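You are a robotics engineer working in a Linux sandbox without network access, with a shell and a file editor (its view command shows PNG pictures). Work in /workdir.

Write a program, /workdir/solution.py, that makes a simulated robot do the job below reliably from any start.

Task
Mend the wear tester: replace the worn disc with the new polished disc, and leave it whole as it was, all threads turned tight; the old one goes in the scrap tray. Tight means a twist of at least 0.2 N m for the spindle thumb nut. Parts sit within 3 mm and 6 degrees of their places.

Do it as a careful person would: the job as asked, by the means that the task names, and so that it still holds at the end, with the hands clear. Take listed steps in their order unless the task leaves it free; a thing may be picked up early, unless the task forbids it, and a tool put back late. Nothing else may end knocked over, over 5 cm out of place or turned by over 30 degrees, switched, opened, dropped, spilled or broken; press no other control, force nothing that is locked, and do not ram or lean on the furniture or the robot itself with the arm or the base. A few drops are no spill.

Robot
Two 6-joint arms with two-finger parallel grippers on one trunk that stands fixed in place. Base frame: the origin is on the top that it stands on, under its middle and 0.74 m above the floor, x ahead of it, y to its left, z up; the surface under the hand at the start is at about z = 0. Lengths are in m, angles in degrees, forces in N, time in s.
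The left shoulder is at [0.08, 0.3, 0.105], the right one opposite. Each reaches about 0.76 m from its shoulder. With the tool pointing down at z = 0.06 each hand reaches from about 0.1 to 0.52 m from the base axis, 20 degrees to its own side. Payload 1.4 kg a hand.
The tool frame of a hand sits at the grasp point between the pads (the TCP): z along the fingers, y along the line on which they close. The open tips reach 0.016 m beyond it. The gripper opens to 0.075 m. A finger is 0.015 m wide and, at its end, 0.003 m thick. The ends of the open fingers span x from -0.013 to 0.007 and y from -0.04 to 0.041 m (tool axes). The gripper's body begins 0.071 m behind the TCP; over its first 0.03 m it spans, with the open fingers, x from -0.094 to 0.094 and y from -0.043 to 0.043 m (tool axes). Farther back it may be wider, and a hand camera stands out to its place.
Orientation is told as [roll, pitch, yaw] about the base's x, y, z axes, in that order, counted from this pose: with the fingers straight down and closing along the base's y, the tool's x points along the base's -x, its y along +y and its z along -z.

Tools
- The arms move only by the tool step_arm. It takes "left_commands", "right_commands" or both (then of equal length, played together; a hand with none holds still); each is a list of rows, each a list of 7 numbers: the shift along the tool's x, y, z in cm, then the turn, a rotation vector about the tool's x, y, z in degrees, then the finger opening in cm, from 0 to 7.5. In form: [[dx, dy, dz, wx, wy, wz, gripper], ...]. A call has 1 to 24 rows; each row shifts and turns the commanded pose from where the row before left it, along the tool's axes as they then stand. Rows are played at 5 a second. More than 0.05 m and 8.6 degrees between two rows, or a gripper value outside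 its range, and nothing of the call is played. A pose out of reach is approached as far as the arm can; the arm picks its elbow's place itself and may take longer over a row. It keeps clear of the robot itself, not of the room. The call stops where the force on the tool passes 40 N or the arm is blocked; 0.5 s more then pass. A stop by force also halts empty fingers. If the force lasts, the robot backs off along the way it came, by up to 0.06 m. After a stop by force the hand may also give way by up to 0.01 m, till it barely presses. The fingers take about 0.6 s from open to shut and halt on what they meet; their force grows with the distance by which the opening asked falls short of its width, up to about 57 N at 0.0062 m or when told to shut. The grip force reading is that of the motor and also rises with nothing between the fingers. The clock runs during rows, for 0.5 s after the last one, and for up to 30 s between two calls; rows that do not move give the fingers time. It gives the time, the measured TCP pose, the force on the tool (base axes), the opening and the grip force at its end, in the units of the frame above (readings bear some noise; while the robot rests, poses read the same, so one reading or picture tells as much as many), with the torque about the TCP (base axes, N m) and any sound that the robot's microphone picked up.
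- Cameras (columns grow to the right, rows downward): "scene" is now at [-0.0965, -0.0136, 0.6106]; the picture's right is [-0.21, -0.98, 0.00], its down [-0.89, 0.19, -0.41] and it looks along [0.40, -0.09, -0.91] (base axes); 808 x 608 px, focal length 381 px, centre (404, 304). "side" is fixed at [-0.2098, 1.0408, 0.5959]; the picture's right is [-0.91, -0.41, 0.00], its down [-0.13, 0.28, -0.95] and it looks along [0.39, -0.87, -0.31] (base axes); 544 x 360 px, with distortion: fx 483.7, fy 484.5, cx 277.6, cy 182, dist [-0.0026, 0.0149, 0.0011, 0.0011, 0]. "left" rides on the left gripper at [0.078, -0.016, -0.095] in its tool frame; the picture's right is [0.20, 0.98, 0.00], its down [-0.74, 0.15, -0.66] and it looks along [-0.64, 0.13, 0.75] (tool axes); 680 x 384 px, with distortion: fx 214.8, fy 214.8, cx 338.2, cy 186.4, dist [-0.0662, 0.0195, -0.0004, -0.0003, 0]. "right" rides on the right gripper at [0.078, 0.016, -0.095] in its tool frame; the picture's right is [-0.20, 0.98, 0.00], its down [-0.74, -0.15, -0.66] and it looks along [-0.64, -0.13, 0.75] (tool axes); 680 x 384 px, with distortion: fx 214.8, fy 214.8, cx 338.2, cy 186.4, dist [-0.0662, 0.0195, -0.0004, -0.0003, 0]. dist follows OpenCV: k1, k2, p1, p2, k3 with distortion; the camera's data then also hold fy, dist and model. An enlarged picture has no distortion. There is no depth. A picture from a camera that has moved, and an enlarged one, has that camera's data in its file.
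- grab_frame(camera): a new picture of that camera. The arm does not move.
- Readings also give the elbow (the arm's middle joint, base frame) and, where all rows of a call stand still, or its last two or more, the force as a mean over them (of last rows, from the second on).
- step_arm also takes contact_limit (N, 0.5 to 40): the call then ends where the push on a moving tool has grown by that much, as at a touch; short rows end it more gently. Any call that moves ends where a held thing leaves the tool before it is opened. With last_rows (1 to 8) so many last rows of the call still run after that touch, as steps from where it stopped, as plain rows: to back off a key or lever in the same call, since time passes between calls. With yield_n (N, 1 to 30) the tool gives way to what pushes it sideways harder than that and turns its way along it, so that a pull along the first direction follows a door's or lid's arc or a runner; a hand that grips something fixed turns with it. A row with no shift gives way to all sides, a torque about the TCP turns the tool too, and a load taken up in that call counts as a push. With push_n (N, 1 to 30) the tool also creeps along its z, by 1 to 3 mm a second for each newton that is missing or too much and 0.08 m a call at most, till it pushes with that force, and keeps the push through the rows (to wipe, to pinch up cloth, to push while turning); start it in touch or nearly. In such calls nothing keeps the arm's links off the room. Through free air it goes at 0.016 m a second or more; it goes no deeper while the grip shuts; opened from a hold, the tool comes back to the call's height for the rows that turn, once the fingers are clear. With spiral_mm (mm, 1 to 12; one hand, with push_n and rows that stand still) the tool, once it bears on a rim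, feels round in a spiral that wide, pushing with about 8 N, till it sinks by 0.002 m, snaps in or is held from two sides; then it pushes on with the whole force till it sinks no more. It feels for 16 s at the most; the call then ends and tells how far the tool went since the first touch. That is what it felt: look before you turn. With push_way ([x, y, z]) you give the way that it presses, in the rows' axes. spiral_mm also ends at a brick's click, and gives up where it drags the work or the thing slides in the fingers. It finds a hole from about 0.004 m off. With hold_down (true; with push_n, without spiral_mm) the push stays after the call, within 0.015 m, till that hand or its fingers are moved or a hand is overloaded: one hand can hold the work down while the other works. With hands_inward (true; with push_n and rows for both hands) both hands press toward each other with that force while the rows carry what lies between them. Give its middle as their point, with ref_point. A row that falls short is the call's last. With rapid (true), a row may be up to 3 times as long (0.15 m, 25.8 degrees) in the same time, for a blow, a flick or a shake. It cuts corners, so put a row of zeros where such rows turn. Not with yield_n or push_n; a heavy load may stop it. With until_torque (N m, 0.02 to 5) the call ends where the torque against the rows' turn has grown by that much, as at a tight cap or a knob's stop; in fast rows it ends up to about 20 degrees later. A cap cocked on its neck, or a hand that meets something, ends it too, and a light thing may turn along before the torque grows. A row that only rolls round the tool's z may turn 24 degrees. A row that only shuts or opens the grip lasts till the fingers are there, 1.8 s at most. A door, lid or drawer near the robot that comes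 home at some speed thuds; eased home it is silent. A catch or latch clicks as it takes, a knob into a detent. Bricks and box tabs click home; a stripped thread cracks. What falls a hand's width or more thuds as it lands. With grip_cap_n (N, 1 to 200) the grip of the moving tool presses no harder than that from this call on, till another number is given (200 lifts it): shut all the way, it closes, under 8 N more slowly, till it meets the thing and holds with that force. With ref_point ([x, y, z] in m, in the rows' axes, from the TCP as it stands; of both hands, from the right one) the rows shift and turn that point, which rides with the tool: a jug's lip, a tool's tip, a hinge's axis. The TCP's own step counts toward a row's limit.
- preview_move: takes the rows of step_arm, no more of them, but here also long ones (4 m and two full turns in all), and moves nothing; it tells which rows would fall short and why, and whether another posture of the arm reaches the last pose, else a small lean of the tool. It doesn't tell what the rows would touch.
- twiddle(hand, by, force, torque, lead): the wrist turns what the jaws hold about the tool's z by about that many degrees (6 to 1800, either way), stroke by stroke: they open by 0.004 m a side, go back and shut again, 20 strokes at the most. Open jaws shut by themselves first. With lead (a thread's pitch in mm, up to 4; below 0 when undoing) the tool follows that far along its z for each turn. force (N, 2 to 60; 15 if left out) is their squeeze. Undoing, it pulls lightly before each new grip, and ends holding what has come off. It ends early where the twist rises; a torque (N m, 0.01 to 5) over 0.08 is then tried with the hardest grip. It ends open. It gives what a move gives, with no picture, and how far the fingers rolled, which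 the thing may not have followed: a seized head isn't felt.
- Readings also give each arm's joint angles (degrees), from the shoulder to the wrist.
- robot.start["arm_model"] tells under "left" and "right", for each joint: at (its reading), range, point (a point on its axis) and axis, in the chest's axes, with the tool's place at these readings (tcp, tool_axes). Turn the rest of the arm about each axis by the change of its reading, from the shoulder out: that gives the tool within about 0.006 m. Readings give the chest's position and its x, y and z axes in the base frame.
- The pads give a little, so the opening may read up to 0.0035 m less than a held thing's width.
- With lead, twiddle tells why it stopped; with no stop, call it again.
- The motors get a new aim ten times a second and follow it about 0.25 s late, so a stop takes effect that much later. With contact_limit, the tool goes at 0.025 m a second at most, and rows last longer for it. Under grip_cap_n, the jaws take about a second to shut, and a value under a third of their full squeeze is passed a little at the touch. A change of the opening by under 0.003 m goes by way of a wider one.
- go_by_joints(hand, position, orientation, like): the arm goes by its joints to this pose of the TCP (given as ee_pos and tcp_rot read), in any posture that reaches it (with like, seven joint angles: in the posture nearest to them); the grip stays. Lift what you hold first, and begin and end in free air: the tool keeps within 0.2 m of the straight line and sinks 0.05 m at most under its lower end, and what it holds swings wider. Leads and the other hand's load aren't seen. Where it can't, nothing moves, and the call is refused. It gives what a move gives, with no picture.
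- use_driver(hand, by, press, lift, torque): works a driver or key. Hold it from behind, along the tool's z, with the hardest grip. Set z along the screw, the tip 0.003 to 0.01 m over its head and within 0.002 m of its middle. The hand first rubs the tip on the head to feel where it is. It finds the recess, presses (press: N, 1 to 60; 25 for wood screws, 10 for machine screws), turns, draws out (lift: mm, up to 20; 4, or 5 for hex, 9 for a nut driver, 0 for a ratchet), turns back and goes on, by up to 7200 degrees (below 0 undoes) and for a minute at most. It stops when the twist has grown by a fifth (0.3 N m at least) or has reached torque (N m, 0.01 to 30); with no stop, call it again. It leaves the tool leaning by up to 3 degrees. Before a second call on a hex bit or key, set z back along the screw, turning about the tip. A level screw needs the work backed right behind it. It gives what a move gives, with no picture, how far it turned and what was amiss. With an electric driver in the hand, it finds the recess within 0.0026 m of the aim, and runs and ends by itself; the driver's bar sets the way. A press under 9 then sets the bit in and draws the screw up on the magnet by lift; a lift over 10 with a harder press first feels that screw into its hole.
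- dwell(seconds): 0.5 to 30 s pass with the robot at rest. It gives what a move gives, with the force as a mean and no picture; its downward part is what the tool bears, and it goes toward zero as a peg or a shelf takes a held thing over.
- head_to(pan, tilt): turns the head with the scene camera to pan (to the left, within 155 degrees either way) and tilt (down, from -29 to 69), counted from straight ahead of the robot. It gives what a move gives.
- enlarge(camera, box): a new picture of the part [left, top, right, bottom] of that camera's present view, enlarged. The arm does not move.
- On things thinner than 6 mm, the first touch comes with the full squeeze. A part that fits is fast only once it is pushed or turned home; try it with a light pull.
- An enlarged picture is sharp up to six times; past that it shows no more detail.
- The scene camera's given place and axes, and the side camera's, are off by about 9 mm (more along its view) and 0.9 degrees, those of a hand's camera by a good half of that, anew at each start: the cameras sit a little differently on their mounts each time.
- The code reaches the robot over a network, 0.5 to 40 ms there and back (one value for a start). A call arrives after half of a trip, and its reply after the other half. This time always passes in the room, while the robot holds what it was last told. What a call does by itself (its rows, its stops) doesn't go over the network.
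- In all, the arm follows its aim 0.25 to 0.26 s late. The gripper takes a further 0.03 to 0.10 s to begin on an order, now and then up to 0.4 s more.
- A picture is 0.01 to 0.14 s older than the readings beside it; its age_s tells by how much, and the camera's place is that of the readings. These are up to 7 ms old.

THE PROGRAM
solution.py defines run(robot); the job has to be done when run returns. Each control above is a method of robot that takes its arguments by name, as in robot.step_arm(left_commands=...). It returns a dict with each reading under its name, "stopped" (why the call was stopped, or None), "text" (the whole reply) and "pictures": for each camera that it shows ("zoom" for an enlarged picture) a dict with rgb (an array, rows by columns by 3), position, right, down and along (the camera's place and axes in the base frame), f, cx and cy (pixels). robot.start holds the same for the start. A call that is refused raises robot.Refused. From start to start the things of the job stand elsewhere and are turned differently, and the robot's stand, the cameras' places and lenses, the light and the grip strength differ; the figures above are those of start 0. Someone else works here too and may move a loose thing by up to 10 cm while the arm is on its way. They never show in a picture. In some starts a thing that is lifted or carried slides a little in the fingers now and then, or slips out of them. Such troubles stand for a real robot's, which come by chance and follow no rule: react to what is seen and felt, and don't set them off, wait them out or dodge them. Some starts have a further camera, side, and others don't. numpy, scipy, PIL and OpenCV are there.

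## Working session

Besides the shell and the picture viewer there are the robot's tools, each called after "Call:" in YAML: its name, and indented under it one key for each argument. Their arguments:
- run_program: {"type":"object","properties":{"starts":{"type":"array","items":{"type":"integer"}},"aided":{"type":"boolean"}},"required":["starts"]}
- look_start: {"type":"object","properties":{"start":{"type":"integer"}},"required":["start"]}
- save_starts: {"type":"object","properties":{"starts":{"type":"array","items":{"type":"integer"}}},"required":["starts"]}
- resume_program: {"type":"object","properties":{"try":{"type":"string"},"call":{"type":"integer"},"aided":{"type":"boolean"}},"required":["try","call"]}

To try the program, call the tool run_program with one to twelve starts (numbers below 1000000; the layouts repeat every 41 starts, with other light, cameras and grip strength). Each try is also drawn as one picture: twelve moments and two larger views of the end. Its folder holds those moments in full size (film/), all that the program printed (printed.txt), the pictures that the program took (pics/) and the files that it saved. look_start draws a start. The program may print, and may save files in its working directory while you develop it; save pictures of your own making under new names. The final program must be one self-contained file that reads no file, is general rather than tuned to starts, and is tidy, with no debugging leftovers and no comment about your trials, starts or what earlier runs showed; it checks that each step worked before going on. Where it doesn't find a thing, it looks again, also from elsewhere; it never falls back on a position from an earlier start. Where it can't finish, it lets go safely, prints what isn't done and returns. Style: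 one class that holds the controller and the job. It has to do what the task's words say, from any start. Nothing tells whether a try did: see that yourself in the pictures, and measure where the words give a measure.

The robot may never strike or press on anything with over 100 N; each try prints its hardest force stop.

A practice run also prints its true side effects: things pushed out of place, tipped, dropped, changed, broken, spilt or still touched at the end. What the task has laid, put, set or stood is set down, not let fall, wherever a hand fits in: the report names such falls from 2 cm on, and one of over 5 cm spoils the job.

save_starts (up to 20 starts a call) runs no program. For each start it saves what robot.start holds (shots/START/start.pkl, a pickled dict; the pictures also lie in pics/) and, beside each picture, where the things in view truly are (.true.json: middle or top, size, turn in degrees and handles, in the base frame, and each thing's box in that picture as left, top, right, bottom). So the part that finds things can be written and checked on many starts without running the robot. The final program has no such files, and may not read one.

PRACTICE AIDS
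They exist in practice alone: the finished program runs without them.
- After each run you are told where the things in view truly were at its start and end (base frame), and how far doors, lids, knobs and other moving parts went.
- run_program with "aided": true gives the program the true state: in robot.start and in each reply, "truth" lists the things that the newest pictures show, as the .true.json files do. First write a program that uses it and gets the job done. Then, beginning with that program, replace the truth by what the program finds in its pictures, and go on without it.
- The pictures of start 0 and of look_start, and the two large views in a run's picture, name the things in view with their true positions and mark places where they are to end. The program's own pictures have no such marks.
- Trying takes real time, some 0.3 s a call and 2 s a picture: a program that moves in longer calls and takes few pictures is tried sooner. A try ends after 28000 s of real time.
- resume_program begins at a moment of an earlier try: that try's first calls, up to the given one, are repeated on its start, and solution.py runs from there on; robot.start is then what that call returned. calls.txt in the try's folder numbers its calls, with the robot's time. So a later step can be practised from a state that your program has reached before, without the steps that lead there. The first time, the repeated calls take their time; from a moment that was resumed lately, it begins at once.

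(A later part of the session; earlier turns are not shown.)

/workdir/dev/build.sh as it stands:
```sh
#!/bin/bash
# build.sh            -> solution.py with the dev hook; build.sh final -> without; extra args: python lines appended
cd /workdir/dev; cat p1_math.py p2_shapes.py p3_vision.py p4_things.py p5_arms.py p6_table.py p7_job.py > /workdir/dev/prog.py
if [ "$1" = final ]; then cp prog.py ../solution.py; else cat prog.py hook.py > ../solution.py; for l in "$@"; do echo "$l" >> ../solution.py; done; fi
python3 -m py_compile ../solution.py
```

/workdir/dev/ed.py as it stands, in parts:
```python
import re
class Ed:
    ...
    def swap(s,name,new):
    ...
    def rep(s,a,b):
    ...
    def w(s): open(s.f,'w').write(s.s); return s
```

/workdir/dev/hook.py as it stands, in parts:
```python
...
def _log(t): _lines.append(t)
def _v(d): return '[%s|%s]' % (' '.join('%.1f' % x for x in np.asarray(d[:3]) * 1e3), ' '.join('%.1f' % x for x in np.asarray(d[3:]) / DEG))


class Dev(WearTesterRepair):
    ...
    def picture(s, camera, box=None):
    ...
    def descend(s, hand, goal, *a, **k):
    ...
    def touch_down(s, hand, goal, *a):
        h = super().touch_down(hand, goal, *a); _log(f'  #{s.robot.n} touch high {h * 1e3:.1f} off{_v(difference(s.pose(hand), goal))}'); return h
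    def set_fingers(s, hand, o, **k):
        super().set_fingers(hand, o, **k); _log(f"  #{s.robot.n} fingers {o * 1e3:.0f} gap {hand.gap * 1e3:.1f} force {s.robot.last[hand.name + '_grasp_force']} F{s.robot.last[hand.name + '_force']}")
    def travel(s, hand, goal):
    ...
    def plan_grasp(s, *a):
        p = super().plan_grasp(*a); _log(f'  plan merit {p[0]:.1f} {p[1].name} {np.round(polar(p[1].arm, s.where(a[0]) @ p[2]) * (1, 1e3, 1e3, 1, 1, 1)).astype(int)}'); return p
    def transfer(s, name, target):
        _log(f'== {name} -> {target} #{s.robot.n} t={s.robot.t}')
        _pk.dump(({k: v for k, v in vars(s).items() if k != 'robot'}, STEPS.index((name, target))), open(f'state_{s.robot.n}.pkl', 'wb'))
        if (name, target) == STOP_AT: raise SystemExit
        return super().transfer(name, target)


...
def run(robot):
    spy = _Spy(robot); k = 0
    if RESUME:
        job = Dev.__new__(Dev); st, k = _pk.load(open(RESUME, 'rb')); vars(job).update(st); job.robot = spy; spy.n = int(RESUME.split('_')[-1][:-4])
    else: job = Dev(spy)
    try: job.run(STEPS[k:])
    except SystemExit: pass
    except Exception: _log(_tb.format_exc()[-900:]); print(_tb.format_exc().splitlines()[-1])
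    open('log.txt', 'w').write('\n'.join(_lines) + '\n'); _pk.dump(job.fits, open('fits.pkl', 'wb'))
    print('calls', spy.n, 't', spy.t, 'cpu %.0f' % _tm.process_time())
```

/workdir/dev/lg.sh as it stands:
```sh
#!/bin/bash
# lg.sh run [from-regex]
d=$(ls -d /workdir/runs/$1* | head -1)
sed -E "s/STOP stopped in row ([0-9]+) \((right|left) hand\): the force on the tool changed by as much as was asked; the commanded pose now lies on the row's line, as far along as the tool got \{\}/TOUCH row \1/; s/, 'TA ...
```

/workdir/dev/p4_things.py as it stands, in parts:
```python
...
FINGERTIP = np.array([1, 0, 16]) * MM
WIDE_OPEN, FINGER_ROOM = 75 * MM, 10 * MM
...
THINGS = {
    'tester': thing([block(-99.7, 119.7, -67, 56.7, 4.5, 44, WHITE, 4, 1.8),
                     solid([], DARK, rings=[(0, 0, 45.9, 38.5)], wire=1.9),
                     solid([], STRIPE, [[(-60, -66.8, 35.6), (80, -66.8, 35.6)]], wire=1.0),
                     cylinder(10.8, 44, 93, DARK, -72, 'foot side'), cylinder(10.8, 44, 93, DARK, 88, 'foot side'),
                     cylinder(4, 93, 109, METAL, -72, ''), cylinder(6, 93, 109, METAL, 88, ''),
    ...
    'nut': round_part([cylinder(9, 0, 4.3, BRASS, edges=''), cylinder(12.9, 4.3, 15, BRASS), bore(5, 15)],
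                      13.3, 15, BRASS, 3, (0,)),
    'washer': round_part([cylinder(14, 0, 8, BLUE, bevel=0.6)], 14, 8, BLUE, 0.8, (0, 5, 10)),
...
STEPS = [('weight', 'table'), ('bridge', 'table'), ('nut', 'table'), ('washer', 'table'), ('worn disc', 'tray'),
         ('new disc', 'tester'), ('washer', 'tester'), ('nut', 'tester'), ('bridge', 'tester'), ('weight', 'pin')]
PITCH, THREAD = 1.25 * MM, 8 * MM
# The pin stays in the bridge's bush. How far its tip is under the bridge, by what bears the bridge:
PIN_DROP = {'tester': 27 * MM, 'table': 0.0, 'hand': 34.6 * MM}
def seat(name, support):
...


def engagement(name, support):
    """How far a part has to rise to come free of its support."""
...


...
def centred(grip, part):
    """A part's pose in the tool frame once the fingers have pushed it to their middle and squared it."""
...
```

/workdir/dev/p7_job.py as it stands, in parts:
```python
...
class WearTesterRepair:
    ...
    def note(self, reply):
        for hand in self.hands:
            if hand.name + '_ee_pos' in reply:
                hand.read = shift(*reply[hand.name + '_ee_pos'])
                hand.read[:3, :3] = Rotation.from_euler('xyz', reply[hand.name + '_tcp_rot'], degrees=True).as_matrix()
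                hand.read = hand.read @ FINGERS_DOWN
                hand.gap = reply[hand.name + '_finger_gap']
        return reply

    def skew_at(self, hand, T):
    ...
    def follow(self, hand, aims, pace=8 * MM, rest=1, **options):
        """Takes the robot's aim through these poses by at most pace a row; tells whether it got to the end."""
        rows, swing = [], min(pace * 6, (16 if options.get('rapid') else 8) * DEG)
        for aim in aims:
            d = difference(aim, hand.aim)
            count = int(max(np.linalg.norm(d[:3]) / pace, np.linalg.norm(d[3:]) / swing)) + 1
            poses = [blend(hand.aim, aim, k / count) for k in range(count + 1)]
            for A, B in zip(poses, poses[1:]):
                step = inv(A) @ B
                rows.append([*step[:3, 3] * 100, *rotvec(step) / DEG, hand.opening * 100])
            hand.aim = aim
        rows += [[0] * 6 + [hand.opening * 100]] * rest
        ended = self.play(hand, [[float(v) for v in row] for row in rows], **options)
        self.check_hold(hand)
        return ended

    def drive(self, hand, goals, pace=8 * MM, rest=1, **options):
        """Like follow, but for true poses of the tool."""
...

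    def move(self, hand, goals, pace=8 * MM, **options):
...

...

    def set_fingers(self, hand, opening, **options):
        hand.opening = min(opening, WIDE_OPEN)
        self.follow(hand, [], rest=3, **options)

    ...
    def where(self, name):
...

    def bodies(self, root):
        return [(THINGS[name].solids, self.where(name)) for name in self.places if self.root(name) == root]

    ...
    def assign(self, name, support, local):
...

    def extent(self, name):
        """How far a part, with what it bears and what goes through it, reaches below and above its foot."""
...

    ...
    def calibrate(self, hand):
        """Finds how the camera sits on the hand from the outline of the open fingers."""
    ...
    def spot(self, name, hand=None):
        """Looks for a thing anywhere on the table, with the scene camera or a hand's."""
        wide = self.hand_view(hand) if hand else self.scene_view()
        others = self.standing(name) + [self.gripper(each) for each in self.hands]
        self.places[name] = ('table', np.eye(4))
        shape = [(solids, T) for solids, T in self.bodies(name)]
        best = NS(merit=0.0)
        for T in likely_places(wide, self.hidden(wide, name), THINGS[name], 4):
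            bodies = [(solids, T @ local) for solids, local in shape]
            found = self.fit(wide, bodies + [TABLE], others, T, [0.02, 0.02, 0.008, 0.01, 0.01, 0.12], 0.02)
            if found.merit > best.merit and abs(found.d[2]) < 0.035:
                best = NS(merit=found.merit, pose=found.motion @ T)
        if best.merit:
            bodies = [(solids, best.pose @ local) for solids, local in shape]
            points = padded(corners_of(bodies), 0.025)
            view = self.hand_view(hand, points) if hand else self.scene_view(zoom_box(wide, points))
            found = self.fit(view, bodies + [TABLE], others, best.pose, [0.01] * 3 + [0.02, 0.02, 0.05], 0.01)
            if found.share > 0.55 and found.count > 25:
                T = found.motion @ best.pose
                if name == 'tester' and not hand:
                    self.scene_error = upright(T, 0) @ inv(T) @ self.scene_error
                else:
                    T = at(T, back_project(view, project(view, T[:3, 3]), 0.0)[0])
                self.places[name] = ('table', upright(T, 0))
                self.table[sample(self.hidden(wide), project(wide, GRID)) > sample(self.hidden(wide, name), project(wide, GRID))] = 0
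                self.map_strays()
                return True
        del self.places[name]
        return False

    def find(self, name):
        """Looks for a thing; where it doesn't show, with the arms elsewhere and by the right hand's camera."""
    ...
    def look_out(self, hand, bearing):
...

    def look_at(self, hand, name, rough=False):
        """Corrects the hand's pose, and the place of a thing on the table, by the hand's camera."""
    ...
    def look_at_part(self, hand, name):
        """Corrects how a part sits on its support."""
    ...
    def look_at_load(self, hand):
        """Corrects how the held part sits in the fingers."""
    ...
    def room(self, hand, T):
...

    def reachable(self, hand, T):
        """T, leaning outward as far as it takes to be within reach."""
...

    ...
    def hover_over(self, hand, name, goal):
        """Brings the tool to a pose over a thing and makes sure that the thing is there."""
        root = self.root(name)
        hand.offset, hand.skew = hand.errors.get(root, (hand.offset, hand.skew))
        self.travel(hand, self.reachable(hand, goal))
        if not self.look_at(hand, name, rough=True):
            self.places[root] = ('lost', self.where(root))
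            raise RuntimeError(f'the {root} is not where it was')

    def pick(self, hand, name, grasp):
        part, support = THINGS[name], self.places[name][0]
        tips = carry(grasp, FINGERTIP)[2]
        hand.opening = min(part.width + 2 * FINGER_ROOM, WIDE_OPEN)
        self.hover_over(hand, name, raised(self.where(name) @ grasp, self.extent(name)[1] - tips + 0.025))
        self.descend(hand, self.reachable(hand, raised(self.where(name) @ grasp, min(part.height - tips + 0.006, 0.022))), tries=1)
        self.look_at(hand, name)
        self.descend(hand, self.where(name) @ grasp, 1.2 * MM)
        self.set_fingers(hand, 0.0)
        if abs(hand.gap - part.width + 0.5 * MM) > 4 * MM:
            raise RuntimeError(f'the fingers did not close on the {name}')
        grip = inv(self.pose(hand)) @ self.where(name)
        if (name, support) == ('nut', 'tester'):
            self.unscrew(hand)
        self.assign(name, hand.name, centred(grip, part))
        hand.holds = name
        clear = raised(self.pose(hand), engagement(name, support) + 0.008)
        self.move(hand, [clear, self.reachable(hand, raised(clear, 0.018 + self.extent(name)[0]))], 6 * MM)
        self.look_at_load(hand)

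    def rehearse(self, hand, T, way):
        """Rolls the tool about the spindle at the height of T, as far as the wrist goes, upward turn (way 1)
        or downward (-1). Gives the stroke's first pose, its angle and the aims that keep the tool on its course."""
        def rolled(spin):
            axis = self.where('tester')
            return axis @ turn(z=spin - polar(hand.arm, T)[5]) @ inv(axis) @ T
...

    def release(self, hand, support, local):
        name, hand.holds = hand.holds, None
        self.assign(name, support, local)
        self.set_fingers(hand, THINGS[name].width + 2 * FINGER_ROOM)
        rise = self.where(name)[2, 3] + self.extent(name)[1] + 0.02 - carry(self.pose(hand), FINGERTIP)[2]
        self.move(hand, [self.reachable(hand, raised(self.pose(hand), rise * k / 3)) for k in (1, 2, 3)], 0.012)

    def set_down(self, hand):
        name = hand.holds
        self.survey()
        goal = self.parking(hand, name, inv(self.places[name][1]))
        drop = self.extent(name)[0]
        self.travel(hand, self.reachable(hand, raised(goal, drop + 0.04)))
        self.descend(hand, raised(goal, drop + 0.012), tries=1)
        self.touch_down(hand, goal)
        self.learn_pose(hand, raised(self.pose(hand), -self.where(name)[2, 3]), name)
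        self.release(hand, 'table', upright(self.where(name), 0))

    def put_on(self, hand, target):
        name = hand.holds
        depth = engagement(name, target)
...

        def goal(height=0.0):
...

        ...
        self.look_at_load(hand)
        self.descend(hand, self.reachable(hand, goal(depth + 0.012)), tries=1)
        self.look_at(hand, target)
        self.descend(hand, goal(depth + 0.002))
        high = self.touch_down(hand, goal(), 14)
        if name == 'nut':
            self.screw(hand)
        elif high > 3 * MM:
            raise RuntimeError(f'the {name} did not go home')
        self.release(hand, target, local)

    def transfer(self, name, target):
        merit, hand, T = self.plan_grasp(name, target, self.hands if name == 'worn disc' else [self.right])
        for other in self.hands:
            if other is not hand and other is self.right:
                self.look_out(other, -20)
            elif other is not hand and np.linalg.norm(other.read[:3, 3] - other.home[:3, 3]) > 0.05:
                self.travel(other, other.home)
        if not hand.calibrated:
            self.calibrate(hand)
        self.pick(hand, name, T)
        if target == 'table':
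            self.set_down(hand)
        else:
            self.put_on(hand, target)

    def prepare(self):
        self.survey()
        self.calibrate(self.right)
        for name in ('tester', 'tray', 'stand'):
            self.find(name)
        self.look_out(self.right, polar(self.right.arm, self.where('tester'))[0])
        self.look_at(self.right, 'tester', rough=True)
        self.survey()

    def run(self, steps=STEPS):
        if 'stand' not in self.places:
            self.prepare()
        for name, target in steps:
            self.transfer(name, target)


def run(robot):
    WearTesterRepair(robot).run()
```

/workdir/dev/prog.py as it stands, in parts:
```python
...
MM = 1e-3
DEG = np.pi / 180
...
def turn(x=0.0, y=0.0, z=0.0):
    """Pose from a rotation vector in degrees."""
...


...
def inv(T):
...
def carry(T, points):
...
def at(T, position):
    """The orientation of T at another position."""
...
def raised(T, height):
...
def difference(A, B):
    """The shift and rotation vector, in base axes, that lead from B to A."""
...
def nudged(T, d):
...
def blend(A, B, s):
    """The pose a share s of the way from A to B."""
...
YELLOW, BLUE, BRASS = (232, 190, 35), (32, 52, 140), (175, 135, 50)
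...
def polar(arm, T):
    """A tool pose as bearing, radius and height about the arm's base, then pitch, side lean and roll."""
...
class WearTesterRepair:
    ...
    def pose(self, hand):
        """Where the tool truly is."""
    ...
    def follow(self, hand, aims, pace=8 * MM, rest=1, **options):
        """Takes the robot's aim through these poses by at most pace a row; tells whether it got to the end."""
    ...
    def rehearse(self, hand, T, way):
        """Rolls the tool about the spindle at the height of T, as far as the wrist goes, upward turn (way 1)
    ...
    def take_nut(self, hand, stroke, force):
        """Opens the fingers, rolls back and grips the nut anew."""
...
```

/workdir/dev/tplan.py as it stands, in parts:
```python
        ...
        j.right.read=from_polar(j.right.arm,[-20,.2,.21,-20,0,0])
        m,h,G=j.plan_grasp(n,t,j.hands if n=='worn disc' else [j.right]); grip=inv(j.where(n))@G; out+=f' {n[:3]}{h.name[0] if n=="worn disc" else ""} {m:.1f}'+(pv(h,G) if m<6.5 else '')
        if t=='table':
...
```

```bash
cd /workdir/dev; W=250 ./lg.sh 015 | grep -v "fit.*look_at \|fingers\|descend" | sed 's/ base \[0.264, -0.103, 0.055\] -43.0 0//'
```

```text
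== nut -> table #42 t=0
  plan merit 8.3 right [ 46 301  93   0   0   0]
  #44 travel right [ 46 301 130   0   0   0] cpu 0.6
BACK #64 miss[0.4 0.6 3.0|0.3 -0.2 -0.2] left[1.1 0.2 1.6|0.1 -0.2 0.2] nut [0.26, -0.093, 0.081] -43.0 tilt 0
PULL #68 lag[-0.2 -0.9 -2.0|-0.1 -0.7 0.7] F[0.1, 2.3, -1.1] M[0.34, -0.27, -0.01] -> rise 0.4 F[-1.4, -1.3, -8.4] M[0.01, -0.24, -0.06] False t=107.5
BACK #72 miss[-1.3 -0.9 0.2|-0.0 0.1 0.2] left[1.0 0.5 0.7|-0.0 -0.0 0.3] nut [0.26, -0.093, 0.082] -168.0 tilt 0
PULL #76 lag[-0.5 -2.2 -3.4|-0.5 -0.3 0.1] F[2.1, 3.8, 0.5] M[-0.34, 0.39, -0.09] -> rise 0.4 F[-0.3, -2.5, -6.4] M[0.19, -0.23, 0.05] False t=121.6
BACK #80 miss[0.4 0.3 1.5|0.1 -0.1 -0.1] left[0.9 0.4 1.4|0.1 -0.2 -0.1] nut [0.26, -0.093, 0.083] 67.0 tilt 0
PULL #84 lag[-0.5 -2.1 -3.1|-0.1 -0.7 0.7] F[1.4, 2.1, 0.5] M[0.23, -0.03, -0.05] -> rise 0.3 F[-1.2, -1.3, -7.9] M[0.1, -0.19, -0.04] False t=136.3
BACK #88 miss[-0.0 0.7 0.1|-0.2 0.1 -0.1] left[0.4 -0.3 0.3|-0.1 0.1 0.4] nut [0.26, -0.093, 0.084] -59.0 tilt 0
PULL #92 lag[-1.3 -0.9 -3.9|-0.2 -0.3 0.6] F[1.5, 2.2, 1.4] M[0.03, 0.08, -0.03] -> rise 0.5 F[-1.5, -1.9, -6.3] M[-0.14, -0.24, -0.04] False t=150.7
BACK #96 miss[-0.3 -1.4 1.1|0.1 -0.1 0.3] left[-0.7 -0.2 0.2|0.0 -0.1 0.4] nut [0.26, -0.093, 0.085] 177.0 tilt 0
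PULL #100 lag[-1.5 -2.1 -3.6|-0.4 -0.1 0.5] F[1.5, 1.6, 1.2] M[0.07, 0.1, -0.01] -> rise 0.3 F[-1.2, -2.0, -9.3] M[0.03, -0.16, -0.05] False t=164.8
BACK #104 miss[-0.3 0.2 0.2|-0.1 0.3 0.0] left[0.7 0.1 0.2|-0.0 0.1 0.0] nut [0.26, -0.093, 0.086] 53.0 tilt 0
PULL #108 lag[-1.8 -1.9 -4.2|-0.3 -0.0 0.6] F[0.3, 1.2, 1.8] M[0.08, -0.02, -0.02] -> rise 0.3 F[-1.2, -2.2, -8.2] M[0.05, -0.19, -0.03] False t=179.3
BACK #112 miss[0.1 1.1 1.5|0.1 -0.2 -0.3] left[1.0 0.6 0.2|0.0 -0.0 0.4] nut [0.26, -0.093, 0.086] -71.0 tilt 0
PULL #116 lag[-2.0 -0.8 -3.7|-0.3 -0.2 0.3] F[3.4, 5.1, 2.6] M[-0.35, 0.31, -0.11] -> rise 0.5 F[-0.9, -2.3, -9.0] M[0.06, -0.23, 0.0] False t=193.4
BACK #120 miss[0.9 -0.3 1.1|-0.0 -0.1 0.4] left[1.1 0.1 -0.0|0.1 -0.1 0.2] nut [0.26, -0.093, 0.087] 164.0 tilt 0
PULL #124 lag[-0.7 -1.1 -4.0|-0.3 -0.4 0.7] F[2.4, 2.6, 1.4] M[-0.01, 0.13, -0.08] -> rise 0.4 F[-0.8, -1.7, -6.9] M[0.22, -0.26, 0.02] False t=207.9
BACK #128 miss[-0.6 -0.5 0.3|-0.1 0.2 -0.5] left[0.1 0.5 0.5|0.1 -0.2 0.1] nut [0.26, -0.093, 0.088] 39.0 tilt 0
PULL #132 lag[-1.3 -1.8 -3.6|-0.2 -0.2 0.8] F[1.4, 1.9, 1.6] M[0.21, -0.04, -0.04] -> rise 0.2 F[-2.3, -2.7, -9.1] M[0.06, -0.25, -0.06] False t=222.5
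BACK #136 miss[0.1 0.5 -0.2|-0.1 -0.0 -0.0] left[0.0 -0.2 -0.2|-0.2 0.1 0.4] nut [0.26, -0.093, 0.089] -87.0 tilt 0
PULL #139 lag[-1.5 -1.1 -4.9|-0.1 -0.1 0.6] F[-0.8, -0.1, -0.4] M[0.02, 0.02, -0.03] -> rise 8.8 F[-0.1, -0.9, -1.6] M[-0.02, -0.05, -0.04] True t=236.1
  #141 fit17 look_at_load ['nut'] d[1.0 -0.1 1.3|0.1 -0.2 -0.0] share 0.53 n 63
held [1.8 -0.1 18.3|-0.3 -0.4 90.1] nut [0.258, -0.095, 0.132] 148.0 tilt 0
BACK #154 miss[0.5 0.3 -5.9|0.1 0.1 0.2] left[0.7 0.1 -1.2|-0.0 0.1 0.2] nut [0.259, -0.093, 0.092] 149.0 tilt 1
ON nut at [3.2 1.0 -6.1|-0.5 -1.5 115.2] F[0.4, 2.5, 6.0] M[0.0, 0.11, 0.02] nut [0.262, -0.092, 0.091] 149.0 tilt 2
TURNED nut at [-0.4 1.0 -7.9|0.7 0.5 -118.9] F[0.0, 0.8, 3.7] M[-0.14, -0.14, 0.07] nut [0.26, -0.093, 0.089] -86.0 tilt 0
PULL #162 lag[-1.2 -0.1 -3.4|-0.7 0.3 -0.7] F[-0.2, -0.7, -1.4] M[0.0, -0.14, 0.12] -> rise 0.2 F[-4.1, -2.5, -10.1] M[0.16, -0.18, 0.02] False t=267.6
BACK #166 miss[-1.1 0.6 -0.8|0.4 0.7 0.1] left[0.3 0.0 -0.1|0.2 0.3 -0.3] nut [0.26, -0.093, 0.089] -86.0 tilt 0
RUN 0 ended True turned -235 grip 13.6 F[2.1, 0.4, -0.3] M[0.03, -0.24, 0.09]
BACK #172 miss[0.5 -0.8 -1.0|-0.1 -0.2 -0.2] left[1.1 0.8 0.5|-0.1 -0.1 -0.2] nut [0.26, -0.093, 0.088] 38.0 tilt 0
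RUN 1 ended True turned -235 grip 14.8 F[3.0, 0.5, 0.8] M[-0.04, -0.04, 0.06]
BACK #178 miss[0.2 -0.0 -0.3|0.1 0.2 -0.3] left[0.2 -0.0 -0.3|0.1 0.2 -0.2] nut [0.26, -0.093, 0.087] 162.0 tilt 0
RUN 2 ended True turned -235 grip 11.4 F[2.5, 1.0, 0.8] M[0.09, -0.16, 0.07]
BACK #184 miss[-0.1 0.1 -0.6|-0.1 -0.1 0.5] left[0.5 0.6 0.7|0.0 0.1 -0.3] nut [0.26, -0.093, 0.086] -72.0 tilt 0
RUN 3 ended True turned -235 grip 13.4 F[0.7, -0.3, 0.2] M[0.03, -0.13, 0.08]
BACK #190 miss[0.3 -0.1 -0.7|-0.0 0.0 -0.3] left[0.5 -0.0 -0.4|0.0 0.0 -0.5] nut [0.26, -0.093, 0.085] 56.0 tilt 0
RUN 4 ended True turned -235 grip 15.0 F[1.4, 0.9, 0.2] M[0.04, -0.21, 0.04]
BACK #196 miss[-0.8 1.3 -0.9|-0.2 0.1 0.2] left[-0.3 0.6 -0.8|-0.2 0.0 0.0] nut [0.26, -0.093, 0.085] -178.0 tilt 0
RUN 5 ended True turned -235 grip 13.5 F[3.0, 1.3, 1.7] M[-0.09, -0.14, 0.01]
BACK #202 miss[1.4 -0.7 -1.6|0.1 -0.1 -0.0] left[0.8 -0.6 -0.1|0.1 -0.1 -0.2] nut [0.26, -0.093, 0.084] -55.0 tilt 0
RUN 6 ended True turned -235 grip 14.6 F[1.1, 0.6, 0.8] M[-0.05, -0.03, 0.07]
BACK #208 miss[-0.7 -0.3 0.6|0.0 0.1 -0.1] left[-1.4 0.2 0.4|0.0 0.1 0.0] nut [0.26, -0.093, 0.083] 69.0 tilt 0
RUN 7 ended True turned -235 grip 14.6 F[3.9, 1.9, 2.0] M[-0.07, -0.03, 0.06]
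BACK #214 miss[0.3 0.1 -1.7|0.1 -0.2 -0.0] left[0.3 0.3 0.1|0.1 -0.2 -0.0] nut [0.26, -0.093, 0.082] -166.0 tilt 0
RUN 8 ended True turned -234 grip 11.3 F[1.3, -0.1, -0.4] M[0.11, -0.15, 0.12]
BACK #220 miss[-0.3 0.2 -0.7|-0.1 0.1 -0.1] left[0.5 0.6 -0.4|0.0 0.0 -0.2] nut [0.26, -0.093, 0.081] -26.0 tilt 0
  #222 step_arm {'rapid': True, 'until_torque': 0.12} STOP stopped in row 2 (right hand): the torque grew by the amount asked; the commanded pose is now the measured one {} F[0.8, 2.3, -0.5] M[0.23, -0.03, -0.13] gap 0.0258
RUN 9 ended False turned -5 grip 14.7 F[0.8, 2.3, -0.5] M[0.23, -0.03, -0.13]
  #224 step_arm {'rapid': True} STOP None {'right hand out of reach, approached as far as the arm can': 'row 2 (row 2: joint 6 at its end (1 is at the shoulder); short by 0.0 m and 14.0 degrees)'} F[-1.0, -0.5, 0.1] M[0.04, -0.02, -0.06] gap 0.0556
BACK #226 miss[1.4 -0.7 1.0|-0.4 0.3 -8.8] left[-1.3 2.0 1.7|0.7 -0.6 7.7] nut [0.26, -0.093, 0.081] -14.0 tilt 0
TIGHT 0 lag[-0.6 -1.4 -1.0|-0.2 0.2 -1.7] read -27.4 F[-0.2, -2.0, -1.0] M[0.11, 0.05, 0.12] nut [0.26, -0.093, 0.081] -14.0 tilt 0
TIGHT 1 lag[-0.5 -1.4 -1.0|-0.4 0.2 -2.2] read -29.0 F[0.2, -1.8, 0.0] M[-0.07, 0.12, 0.18] nut [0.26, -0.093, 0.081] -16.0 tilt 0
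TIGHT 2 lag[-0.8 -0.7 -1.1|-0.3 0.1 -1.6] read -31.7 F[-1.7, -2.9, 0.5] M[0.34, -0.3, 0.19] nut [0.26, -0.093, 0.081] -18.0 tilt 0
TIGHT 3 lag[-0.4 -0.8 -1.2|-0.3 0.1 -1.8] read -33.6 F[-1.5, -2.3, 0.1] M[0.03, -0.01, 0.13] nut [0.26, -0.093, 0.081] -20.0 tilt 0
TIGHT 4 lag[-0.2 -1.1 -1.3|-0.4 0.1 -1.5] read -36.0 F[-2.1, -2.7, 0.5] M[0.17, -0.05, 0.18] nut [0.26, -0.093, 0.081] -23.0 tilt 0
TIGHT 5 lag[-0.0 -1.2 -1.4|-0.4 0.2 -1.6] read -37.9 F[-0.9, -2.7, 0.7] M[0.14, -0.12, 0.18] nut [0.26, -0.093, 0.081] -24.0 tilt 0
TIGHT 6 lag[0.1 -1.2 -1.5|-0.5 0.2 -1.3] read -40.3 F[-0.9, -2.9, -0.2] M[0.38, -0.21, 0.13] nut [0.26, -0.093, 0.081] -27.0 tilt 0
TIGHT 7 lag[0.5 -1.2 -1.6|-0.4 0.3 -1.2] read -42.5 F[-1.2, -0.9, 0.2] M[0.15, -0.06, 0.16] nut [0.26, -0.093, 0.081] -29.0 tilt 0
TIGHT 8 lag[0.4 -0.9 -1.6|-0.4 0.3 -1.6] read -44.2 F[-0.1, -0.8, 0.4] M[-0.03, 0.09, 0.17] nut [0.26, -0.093, 0.081] -30.0 tilt 0
TIGHT 9 lag[0.4 -0.8 -1.7|-0.2 0.2 -1.5] read -46.4 F[-0.9, -2.7, 1.8] M[0.27, -0.18, 0.19] nut [0.26, -0.093, 0.081] -33.0 tilt 0
TIGHT 10 lag[0.4 -0.7 -1.8|-0.3 0.2 -1.6] read -48.4 F[-0.3, -1.8, 0.2] M[0.08, 0.07, 0.18] nut [0.26, -0.093, 0.081] -34.0 tilt 0
TIGHT 11 lag[1.3 -1.0 -1.9|-0.1 0.3 -1.7] read -50.4 F[-2.5, -5.8, 0.2] M[0.37, -0.1, 0.26] nut [0.26, -0.093, 0.081] -37.0 tilt 0
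TIGHT 12 lag[0.7 -0.7 -1.9|-0.3 0.3 -1.9] read -52.3 F[-1.1, -0.6, 0.2] M[0.04, -0.06, 0.17] nut [0.26, -0.093, 0.081] -38.0 tilt 0
TIGHT 13 lag[0.9 -1.0 -2.1|-0.2 0.4 -1.9] read -54.4 F[2.7, 0.9, 1.6] M[0.18, 0.02, 0.26] nut [0.26, -0.093, 0.081] -40.0 tilt 0
```

```bash
cd /workdir/dev; cat > x_nut2.py <<'EOF'

def _tr(s):
    t = s.robot.truth; n, b = t['spindle thumb nut'], t['wear tester base']
    return f"nut {n['yaw']} disc {t['worn disc']['yaw']} base {b['centre'][:2]} {b['yaw']}"
def _unscrew(self, hand):
    self.set_fingers(hand, 56 * MM)
    st = self.rehearse(hand, self.pose(hand), -1)
    def aim(a): k = min(int(a / (abs(st.angle) / 4)), 3); return blend(st.aims[k], st.aims[k + 1], a / (abs(st.angle) / 4) - k)
    self.take_nut(hand, st, 200); self.set_fingers(hand, 56 * MM); self.follow(hand, [aim(50)]); self.set_fingers(hand, 0)
    for a in [47, 44, 38, 30, 20, 5] + list(range(15, 230, 12)):
        self.follow(hand, [aim(a)], 0.012, rest=1)
        M = [self.robot.last['right_ft_torque'][2]] + [self.robot.dwell(seconds=0.5)['right_ft_torque'][2] for _ in range(2)]
        self.picture('right', [250, 110, 430, 212])
        print(f'{a - 50} lag {difference(hand.aim, hand.read)[5] / DEG:.1f} {M} {_tr(self)}', [v for k, v in self.robot.last.items() if 'sound' in k])
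        if np.mean(M) > 1.3: break
    raise SystemExit
Dev.unscrew = _unscrew
EOF
./build.sh "$(cat x_nut2.py)" "RESUME='/workdir/runs/011_start9/state_42.pkl'"
```

```text
(no output)
```

Call:
resume_program:
  try: "runs/011_start9"
  call: 42
  aided: true

```text
start 9: the program ran to its end; ended at 188 s after 122 calls; force stops 0; side effects: wear nut is still touched; picture: runs/016_start9/film.png
truly, at the start (base frame, m): wear tester base middle [0.264, -0.103, 0.055], turned -43.0 degrees; polished disc middle [0.338, -0.317, 0.02], turned -95.0 degrees; clamp washer middle [0.26, -0.093, 0.07], turned -43.0 degrees; pin bridge middle [0.266, -0.098, 0.105], turned -43.0 degrees; wear pin middle [0.277, -0.109, 0.117], turned -43.0 degrees; pin weight middle [0.277, -0.109, 0.148], turned -43.0 degrees; spindle thumb nut middle [0.26, -0.093, 0.081], turned -43.0 degrees; worn disc middle [0.26, -0.093, 0.062], turned -43.0 degrees; scrap tray floor top [0.336, 0.168, 0.004], turned -88.0 degrees; disc stand middle [0.338, -0.317, 0.012], turned -95.0 degrees; scrap tray middle [0.336, 0.168, 0.014], turned -88.0 degrees; leaflet middle [0.525, -0.438, 0.133], turned -85.0 degrees
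truly, at the end (base frame, m): wear tester base middle [0.264, -0.103, 0.055], turned -43.0 degrees; polished disc middle [0.338, -0.317, 0.02], turned -95.0 degrees; clamp washer middle [0.26, -0.093, 0.07], turned -47.0 degrees; pin bridge middle [0.025, -0.588, 0.012], turned -95.0 degrees; wear pin middle [0.026, -0.602, 0.051], turned -94.0 degrees; pin weight middle [0.328, -0.477, 0.012], turned -119.0 degrees; spindle thumb nut middle [0.26, -0.093, 0.081], turned -92.0 degrees; worn disc middle [0.26, -0.093, 0.062], turned -44.0 degrees; scrap tray floor top [0.336, 0.168, 0.004], turned -88.0 degrees; scrap tray middle [0.336, 0.168, 0.014], turned -88.0 degrees; disc stand middle [0.338, -0.317, 0.012], turned -95.0 degrees; leaflet middle [0.525, -0.438, 0.133], turned -85.0 degrees
-3 lag 1.4 [-0.11, -0.11, -0.07] nut -42.0 disc -43.0 base [0.264, -0.103] -43.0 []
-6 lag 1.2 [-0.07, -0.11, -0.05] nut -39.0 disc -43.0 base [0.264, -0.103] -43.0 []
-12 lag 1.3 [-0.03, -0.08, -0.1] nut -33.0 disc -43.0 base [0.264, -0.103] -43.0 []
-20 lag 1.0 [-0.02, -0.05, -0.06] nut -25.0 disc -43.0 base [0.264, -0.103] -43.0 []
-30 lag 0.7 [-0.09, -0.05, -0.05] nut -14.0 disc -43.0 base [0.264, -0.103] -43.0 []
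-45 lag 0.5 [0.0, -0.02, -0.05] nut 1.0 disc -43.0 base [0.264, -0.103] -43.0 []
-35 lag -0.8 [0.06, 0.04, 0.07] nut -8.0 disc -43.0 base [0.264, -0.103] -43.0 []
-23 lag -0.8 [0.07, 0.07, 0.11] nut -20.0 disc -43.0 base [0.264, -0.103] -43.0 []
-11 lag -0.7 [0.06, 0.06, 0.04] nut -32.0 disc -43.0 base [0.264, -0.103] -43.0 []
1 lag -0.6 [0.11, 0.09, 0.1] nut -44.0 disc -43.0 base [0.264, -0.103] -43.0 []
13 lag -1.6 [0.19, 0.15, 0.17] nut -56.0 disc -43.0 base [0.264, -0.103] -43.0 []
25 lag -3.2 [0.41, 0.34, 0.32] nut -66.0 disc -44.0 base [0.264, -0.103] -43.0 []
37 lag -4.9 [0.65, 0.58, 0.55] nut -76.0 disc -44.0 base [0.264, -0.103] -43.0 []
49 lag -4.3 [0.54, 0.51, 0.51] nut -80.0 disc -44.0 base [0.264, -0.103] -43.0 []
61 lag -3.9 [0.5, 0.52, 0.48] nut -81.0 disc -44.0 base [0.264, -0.103] -43.0 []
73 lag -6.7 [0.94, 0.89, 0.81] nut -87.0 disc -44.0 base [0.264, -0.103] -43.0 []
85 lag -4.7 [0.61, 0.6, 0.53] nut -88.0 disc -44.0 base [0.264, -0.103] -43.0 []
97 lag -3.6 [0.45, 0.48, 0.43] nut -88.0 disc -44.0 base [0.264, -0.103] -43.0 []
109 lag -6.7 [0.92, 0.81, 0.76] nut -89.0 disc -44.0 base [0.264, -0.103] -43.0 []
121 lag -3.9 [0.47, 0.51, 0.47] nut -90.0 disc -44.0 base [0.264, -0.103] -43.0 []
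133 lag -5.1 [0.74, 0.67, 0.64] nut -90.0 disc -44.0 base [0.264, -0.103] -43.0 []
145 lag -5.7 [0.78, 0.71, 0.64] nut -91.0 disc -44.0 base [0.264, -0.103] -43.0 []
157 lag -3.0 [0.33, 0.37, 0.42] nut -91.0 disc -44.0 base [0.264, -0.103] -43.0 []
169 lag -5.7 [0.88, 0.75, 0.74] nut -92.0 disc -44.0 base [0.264, -0.103] -43.0 []
calls 164 t 188.3 cpu 5
```

```bash
cd /workdir/dev
cat > /tmp/e.py <<'EOF'
import sys; sys.path.insert(0,'/workdir/dev')
from ed import Ed
e=Ed('p4_things.py')
e.rep("13.3, 15, BRASS, 3, (0,)),","13.3, 15, BRASS, 4.5, (0,)),")
e.rep("PITCH, THREAD = 1.25 * MM, 8 * MM\n","PITCH, THREAD, NUT_OPENING = 1.25 * MM, 8 * MM, 56 * MM\nTIGHT = 0.45  # N m as read, which includes the joints' friction\n")
e=Ed('p7_job.py')
e.rep("(16 if options.get('rapid') else 8)","(20 if options.get('rapid') else 8)")
e.rep("""                hand.gap = reply[hand.name + '_finger_gap']
""","""                hand.gap = reply[hand.name + '_finger_gap']
                hand.twist = reply[hand.name + '_ft_torque'][2]
""")
e.rep("""    def set_fingers(self, hand, opening, **options):
        hand.opening = min(opening, WIDE_OPEN)
        self.follow(hand, [], rest=3, **options)""","""    def set_fingers(self, hand, opening):
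        hand.opening = min(opening, WIDE_OPEN)
        self.follow(hand, [], rest=3)

    def grip(self, hand, name):
        self.set_fingers(hand, 0.0)
        if abs(hand.gap - THINGS[name].width + 0.5 * MM) > 4 * MM:
            raise RuntimeError(f'the fingers did not close on the {name}')""")
for n in 'rehearse roll_back take_nut advance_nut nut_is_free unscrew'.split(): e.swap(n,'')
e.swap('pick','''
    def pick(self, hand, name, grasp):
        part, support = THINGS[name], self.places[name][0]
        tips = carry(grasp, FINGERTIP)[2]
        threaded = (name, support) == ('nut', 'tester')

        def goal(height=0.0):
            return raised(self.where(name) @ grasp, height)

        hand.opening = NUT_OPENING if threaded else min(part.width + 2 * FINGER_ROOM, WIDE_OPEN)
        self.hover_over(hand, name, goal(self.extent(name)[1] - tips + 0.025))
        self.descend(hand, self.reachable(hand, goal(min(part.height - tips + 0.006, 0.022))), tries=1)
        if threaded:
            self.unscrew(hand, goal())
            self.assign(name, hand.name, inv(grasp))
        else:
            self.look_at(hand, name)
            self.descend(hand, goal(), 1.2 * MM)
            self.grip(hand, name)
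            self.assign(name, hand.name, centred(inv(self.pose(hand)) @ self.where(name), part))
        hand.holds = name
        clear = raised(self.pose(hand), engagement(name, support) + 0.008)
        self.move(hand, [clear, self.reachable(hand, raised(clear, 0.018 + self.extent(name)[0]))], 6 * MM)
        self.look_at_load(hand)
''')
e.rep("""        self.descend(hand, self.reachable(hand, goal(depth + 0.012)), tries=1)
        self.look_at(hand, target)
        self.descend(hand, goal(depth + 0.002))
        high = self.touch_down(hand, goal(), 14)
        if name == 'nut':
            self.screw(hand)
        elif high > 3 * MM:
            raise RuntimeError(f'the {name} did not go home')
        self.release(hand, target, local)
""","""        self.descend(hand, self.reachable(hand, goal(depth + 0.012)), tries=1)
        if name == 'nut':
            self.screw(hand, goal(THREAD))
        else:
            self.look_at(hand, target)
            self.descend(hand, goal(depth + 0.002))
            if self.touch_down(hand, goal(), 10) > 3 * MM:
                raise RuntimeError(f'the {name} did not go home')
        self.release(hand, name, target, local)
        self.look_at(hand, target)
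        self.look_at_part(hand, name)
""")
e.rep("""    def release(self, hand, support, local):
        name, hand.holds = hand.holds, None
""","""    def release(self, hand, name, support, local):
        hand.holds = None
""")
e.rep("self.release(hand, 'table', upright","self.release(hand, name, 'table', upright")
e.rep("""    def transfer(self, name, target):""",'''    # ------------------------------------------------------------ the thumb nut

    def rehearse(self, hand, T, way):
        """Rolls the tool from the pose T about the spindle, from end to end of the wrist's range, in the way
        that loosens (1) or tightens (-1). Gives this stroke with the aims that keep the tool on its course."""
        def rolled(spin):
            axis = self.where('tester')
            return axis @ turn(z=spin - polar(hand.arm, T)[5]) @ inv(axis) @ T

        free = [spin for spin in range(-120, 121, 5) if self.room(hand, rolled(spin)) > 6]
        if len(free) < 10:
            raise RuntimeError('the nut is out of reach')
        spins, aims = np.linspace(min(free), max(free), 5)[::way], []
        for spin in spins:
            hand.trim = difference(hand.aim, hand.read)
            self.move(hand, [rolled(0)] * (not aims) + [rolled(spin)], 0.06, rapid=True)
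            self.look_at(hand, 'tester')
            aims.append(nudged(hand.aim, difference(rolled(spin), self.pose(hand))))
        return NS(first=rolled(spins[0]), angle=spins[-1] - spins[0], aims=aims)

    def roll(self, hand, aims):
        if not self.follow(hand, aims, 0.06, rapid=True):
            raise RuntimeError(f'the {hand.name} wrist was stopped')

    def roll_back(self, hand, stroke, height):
        """Returns to the stroke's beginning and brings the whole stroke over the spindle at this height."""
        self.roll(hand, stroke.aims[-2::-1])
        if not self.look_at(hand, 'tester'):
            self.lose('tester')
        miss = difference(at(stroke.first, (*stroke.first[:2, 3], height)), self.pose(hand))
        stroke.aims = [nudged(aim, miss) for aim in stroke.aims]
        self.follow(hand, stroke.aims[:1], rest=0)

    def nut_rise(self):
        return self.places['nut'][1][2, 3] - seat('nut', 'tester')[2, 3]

    def nut_level(self):
        """The tool's height when it grips the nut."""
        return self.where('nut')[2, 3] + THINGS['nut'].tips + FINGERTIP[2]

    def nut_turned(self, angle):
        rise = np.clip(self.nut_rise() + PITCH * angle / 360, 0, THREAD)
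        self.places['nut'] = ('tester', raised(seat('nut', 'tester'), rise))

    def take_nut(self, hand, stroke):
        self.set_fingers(hand, NUT_OPENING)
        self.roll_back(hand, stroke, self.nut_level())
        self.grip(hand, 'nut')

    def comes_up(self, hand, level):
        """Tries the nut with a light pull; if it comes up from this level, it stays up."""
        aim, before = hand.aim, hand.read[2, 3]
        self.follow(hand, [raised(aim, 13 * MM)], 5 * MM)
        if hand.read[2, 3] - before > 3 * MM:
            self.look_at(hand, 'tester')
            if self.pose(hand)[2, 3] - level > 3 * MM:
                return True
        self.follow(hand, [aim], rest=0)
        return False

    def unscrew(self, hand, T):
        """Turns the nut off, stroke by stroke, and ends holding it."""
        stroke = self.rehearse(hand, T, 1)
        for _ in range(int(1.7 * THREAD / PITCH * 360 / stroke.angle)):
            self.take_nut(hand, stroke)
            self.roll(hand, stroke.aims[1:])
            self.nut_turned(stroke.angle)
            if self.nut_rise() > THREAD - 2 * PITCH and self.comes_up(hand, self.nut_level()):
                return
        raise RuntimeError('the nut does not come off')

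    def screw(self, hand, T):
        """Starts the held nut on the thread, which it meets with the tool at T, runs it down and tightens it."""
        stroke = self.rehearse(hand, raised(T, 9 * MM), -1)
        self.roll_back(hand, stroke, stroke.first[2, 3])
        self.descend(hand, raised(stroke.first, -6 * MM))
        self.move(hand, [raised(stroke.first, -15 * MM)], 3 * MM)
        self.follow(hand, [raised(aim, -14 * MM) for aim in stroke.aims[1:]], 0.03)
        stroke.aims = [raised(aim, -10 * MM) for aim in stroke.aims]
        self.follow(hand, stroke.aims[-1:], rest=0)
        if self.comes_up(hand, T[2, 3]):
            raise RuntimeError('the nut did not catch the thread')
        hand.holds = None
        self.places['nut'] = ('tester', raised(seat('nut', 'tester'), THREAD))
        self.nut_turned(stroke.angle)
        self.tighten(hand, stroke)

    def tighten(self, hand, stroke):
        """Runs the nut down; near its seat in short steps, until the twist is great enough."""
        for _ in range(int(1.7 * THREAD / PITCH * 360 / -stroke.angle)):
            self.take_nut(hand, stroke)
            self.nut_turned(stroke.angle)
            if self.nut_rise() > PITCH / 3:
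                self.roll(hand, stroke.aims[1:])
                continue
            for A, B in zip(stroke.aims, stroke.aims[1:]):
                for share in (0.25, 0.5, 0.75, 1.0):
                    self.roll(hand, [blend(A, B, share)])
                    if hand.twist > TIGHT:
                        return
        raise RuntimeError('the nut does not get tight')

    # ------------------------------------------------------------ the whole job

    def transfer(self, name, target):''')
e.rep("""            self.places[root] = ('lost', self.where(root))
            raise RuntimeError(f'the {root} is not where it was')
""","""            self.lose(root)
""")
e.rep("""    def bodies(self, root):""","""    def lose(self, name):
        self.places[name] = ('lost', self.where(name))
        raise RuntimeError(f'the {name} is not where it was')

    def bodies(self, root):""")
e.swap('transfer','''
    def transfer(self, name, target):
        """Brings a part from wherever it is now to the target."""
        if self.places[name][0] == target:
            return
        hand = next((hand for hand in self.hands if hand.holds == name), None)
        if hand is None:
            _, hand, grasp = self.plan_grasp(name, target, self.hands if name == 'worn disc' else [self.right])
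            self.make_way(hand)
            if not hand.calibrated:
                self.calibrate(hand)
            self.pick(hand, name, grasp)
        if target == 'table':
            self.set_down(hand)
        else:
            self.put_on(hand, target)

    def make_way(self, hand):
        """Takes the other arm out of this one's way."""
        if hand is self.left:
            self.look_out(self.right, -20)
        elif np.linalg.norm(self.left.read[:3, 3] - self.left.home[:3, 3]) > 0.05:
            self.travel(self.left, self.left.home)

    def back_off(self):
        """After a setback: lifts the hands that are down among the things, and looks for what is lost."""
        for hand in self.hands:
            if np.linalg.norm(hand.read[:3, 3] - hand.home[:3, 3]) > 0.05:
                if not hand.holds:
                    self.set_fingers(hand, max(hand.gap + 2 * FINGER_ROOM, NUT_OPENING))
                T = self.pose(hand)
                self.drive(hand, [self.reachable(hand, raised(T, rise)) for rise in (0.015, 0.03, 0.045) if T[2, 3] + rise < 0.22])
        for name in [name for name, (support, _) in self.places.items() if support == 'lost']:
            self.find(name)

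    def persist(self, action, *arguments):
        for attempt in range(5):
            try:
                if attempt:
                    self.back_off()
                return action(*arguments)
            except RuntimeError as setback:
                print('Setback:', setback)
        raise RuntimeError('too many setbacks')
''')
e.swap('run','''
    def run(self, steps=STEPS):
        if 'stand' not in self.places:
            self.persist(self.prepare)
        for name, target in steps:
            self.persist(self.transfer, name, target)
        self.look_out(self.right, -20)
''')
e.rep("        del self.places[name]\n","        self.places[name] = ('lost', np.eye(4))\n")
e.w()
h=Ed('hook.py')
h.rep("def set_fingers(s, hand, o, **k):","def set_fingers(s, hand, o):").rep("super().set_fingers(hand, o, **k);","super().set_fingers(hand, o);")
h.rep("""    def transfer(s, name, target):
""","""    def back_off(s):
        _log(f'!! back off #{s.robot.n}'); super().back_off()
    def roll(s, hand, aims):
        super().roll(hand, aims)
        if len(aims) == 1: _log(f'  #{s.robot.n} twist {hand.twist}')
    def roll_back(s, hand, stroke, height):
        a = stroke.aims[0]; super().roll_back(hand, stroke, height); _log(f'  #{s.robot.n} back miss{_v(difference(stroke.aims[0], a))}')
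    def comes_up(s, hand, level):
        z = hand.read[2, 3]; r = super().comes_up(hand, level); _log(f'  #{s.robot.n} pull {r} {(hand.read[2, 3] - z) * 1e3:.1f}'); return r
    def transfer(s, name, target):
""")
h.rep("        return super().transfer(name, target)\n","""        try: return super().transfer(name, target)
        except RuntimeError as e: _log(f'!! #{s.robot.n} {e}'); raise
""")
h.rep("job.robot = spy;","job.robot = spy; job.note(robot.start);")
EOF
python3 /tmp/e.py; sed -i 's/grip=inv(j.where(n))@G; out/grip=G; G=j.where(n)@G; out/' tplan.py; ./build.sh "RESUME='/workdir/runs/011_start9/state_42.pkl'"
```

```text
(no output)
```

Call:
resume_program:
  try: "runs/011_start9"
  call: 42
  aided: true

```text
start 9: the program ran to its end; ended at 334 s after 172 calls; force stops 0; side effects: wear old is still touched; wear scrap is still touched; picture: runs/017_start9/film.png
truly, at the start (base frame, m): wear tester base middle [0.264, -0.103, 0.055], turned -43.0 degrees; polished disc middle [0.338, -0.317, 0.02], turned -95.0 degrees; clamp washer middle [0.26, -0.093, 0.07], turned -43.0 degrees; pin bridge middle [0.266, -0.098, 0.105], turned -43.0 degrees; wear pin middle [0.277, -0.109, 0.117], turned -43.0 degrees; pin weight middle [0.277, -0.109, 0.148], turned -43.0 degrees; spindle thumb nut middle [0.26, -0.093, 0.081], turned -43.0 degrees; worn disc middle [0.26, -0.093, 0.062], turned -43.0 degrees; scrap tray floor top [0.336, 0.168, 0.004], turned -88.0 degrees; disc stand middle [0.338, -0.317, 0.012], turned -95.0 degrees; scrap tray middle [0.336, 0.168, 0.014], turned -88.0 degrees; leaflet middle [0.525, -0.438, 0.133], turned -85.0 degrees
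truly, at the end (base frame, m): wear tester base middle [0.264, -0.103, 0.055], turned -43.0 degrees; polished disc middle [0.338, -0.317, 0.02], turned -95.0 degrees; clamp washer middle [0.208, -0.661, 0.004], turned -166.0 degrees; pin bridge middle [0.025, -0.588, 0.012], turned -95.0 degrees; pin weight middle [0.328, -0.477, 0.012], turned -119.0 degrees; spindle thumb nut middle [0.125, -0.583, 0.008], turned -90.0 degrees; worn disc middle [0.337, 0.167, 0.014], turned 1.0 degrees; scrap tray floor top [0.336, 0.168, 0.004], turned -88.0 degrees; scrap tray middle [0.336, 0.168, 0.014], turned -88.0 degrees; disc stand middle [0.338, -0.317, 0.012], turned -95.0 degrees; leaflet middle [0.525, -0.438, 0.133], turned -85.0 degrees
Setback: the worn disc did not go home
Setback: the worn disc did not go home
Setback: the worn disc did not go home
Setback: the worn disc did not go home
Setback: the worn disc did not go home
RuntimeError: too many setbacks
calls 214 t 333.7 cpu 17
```

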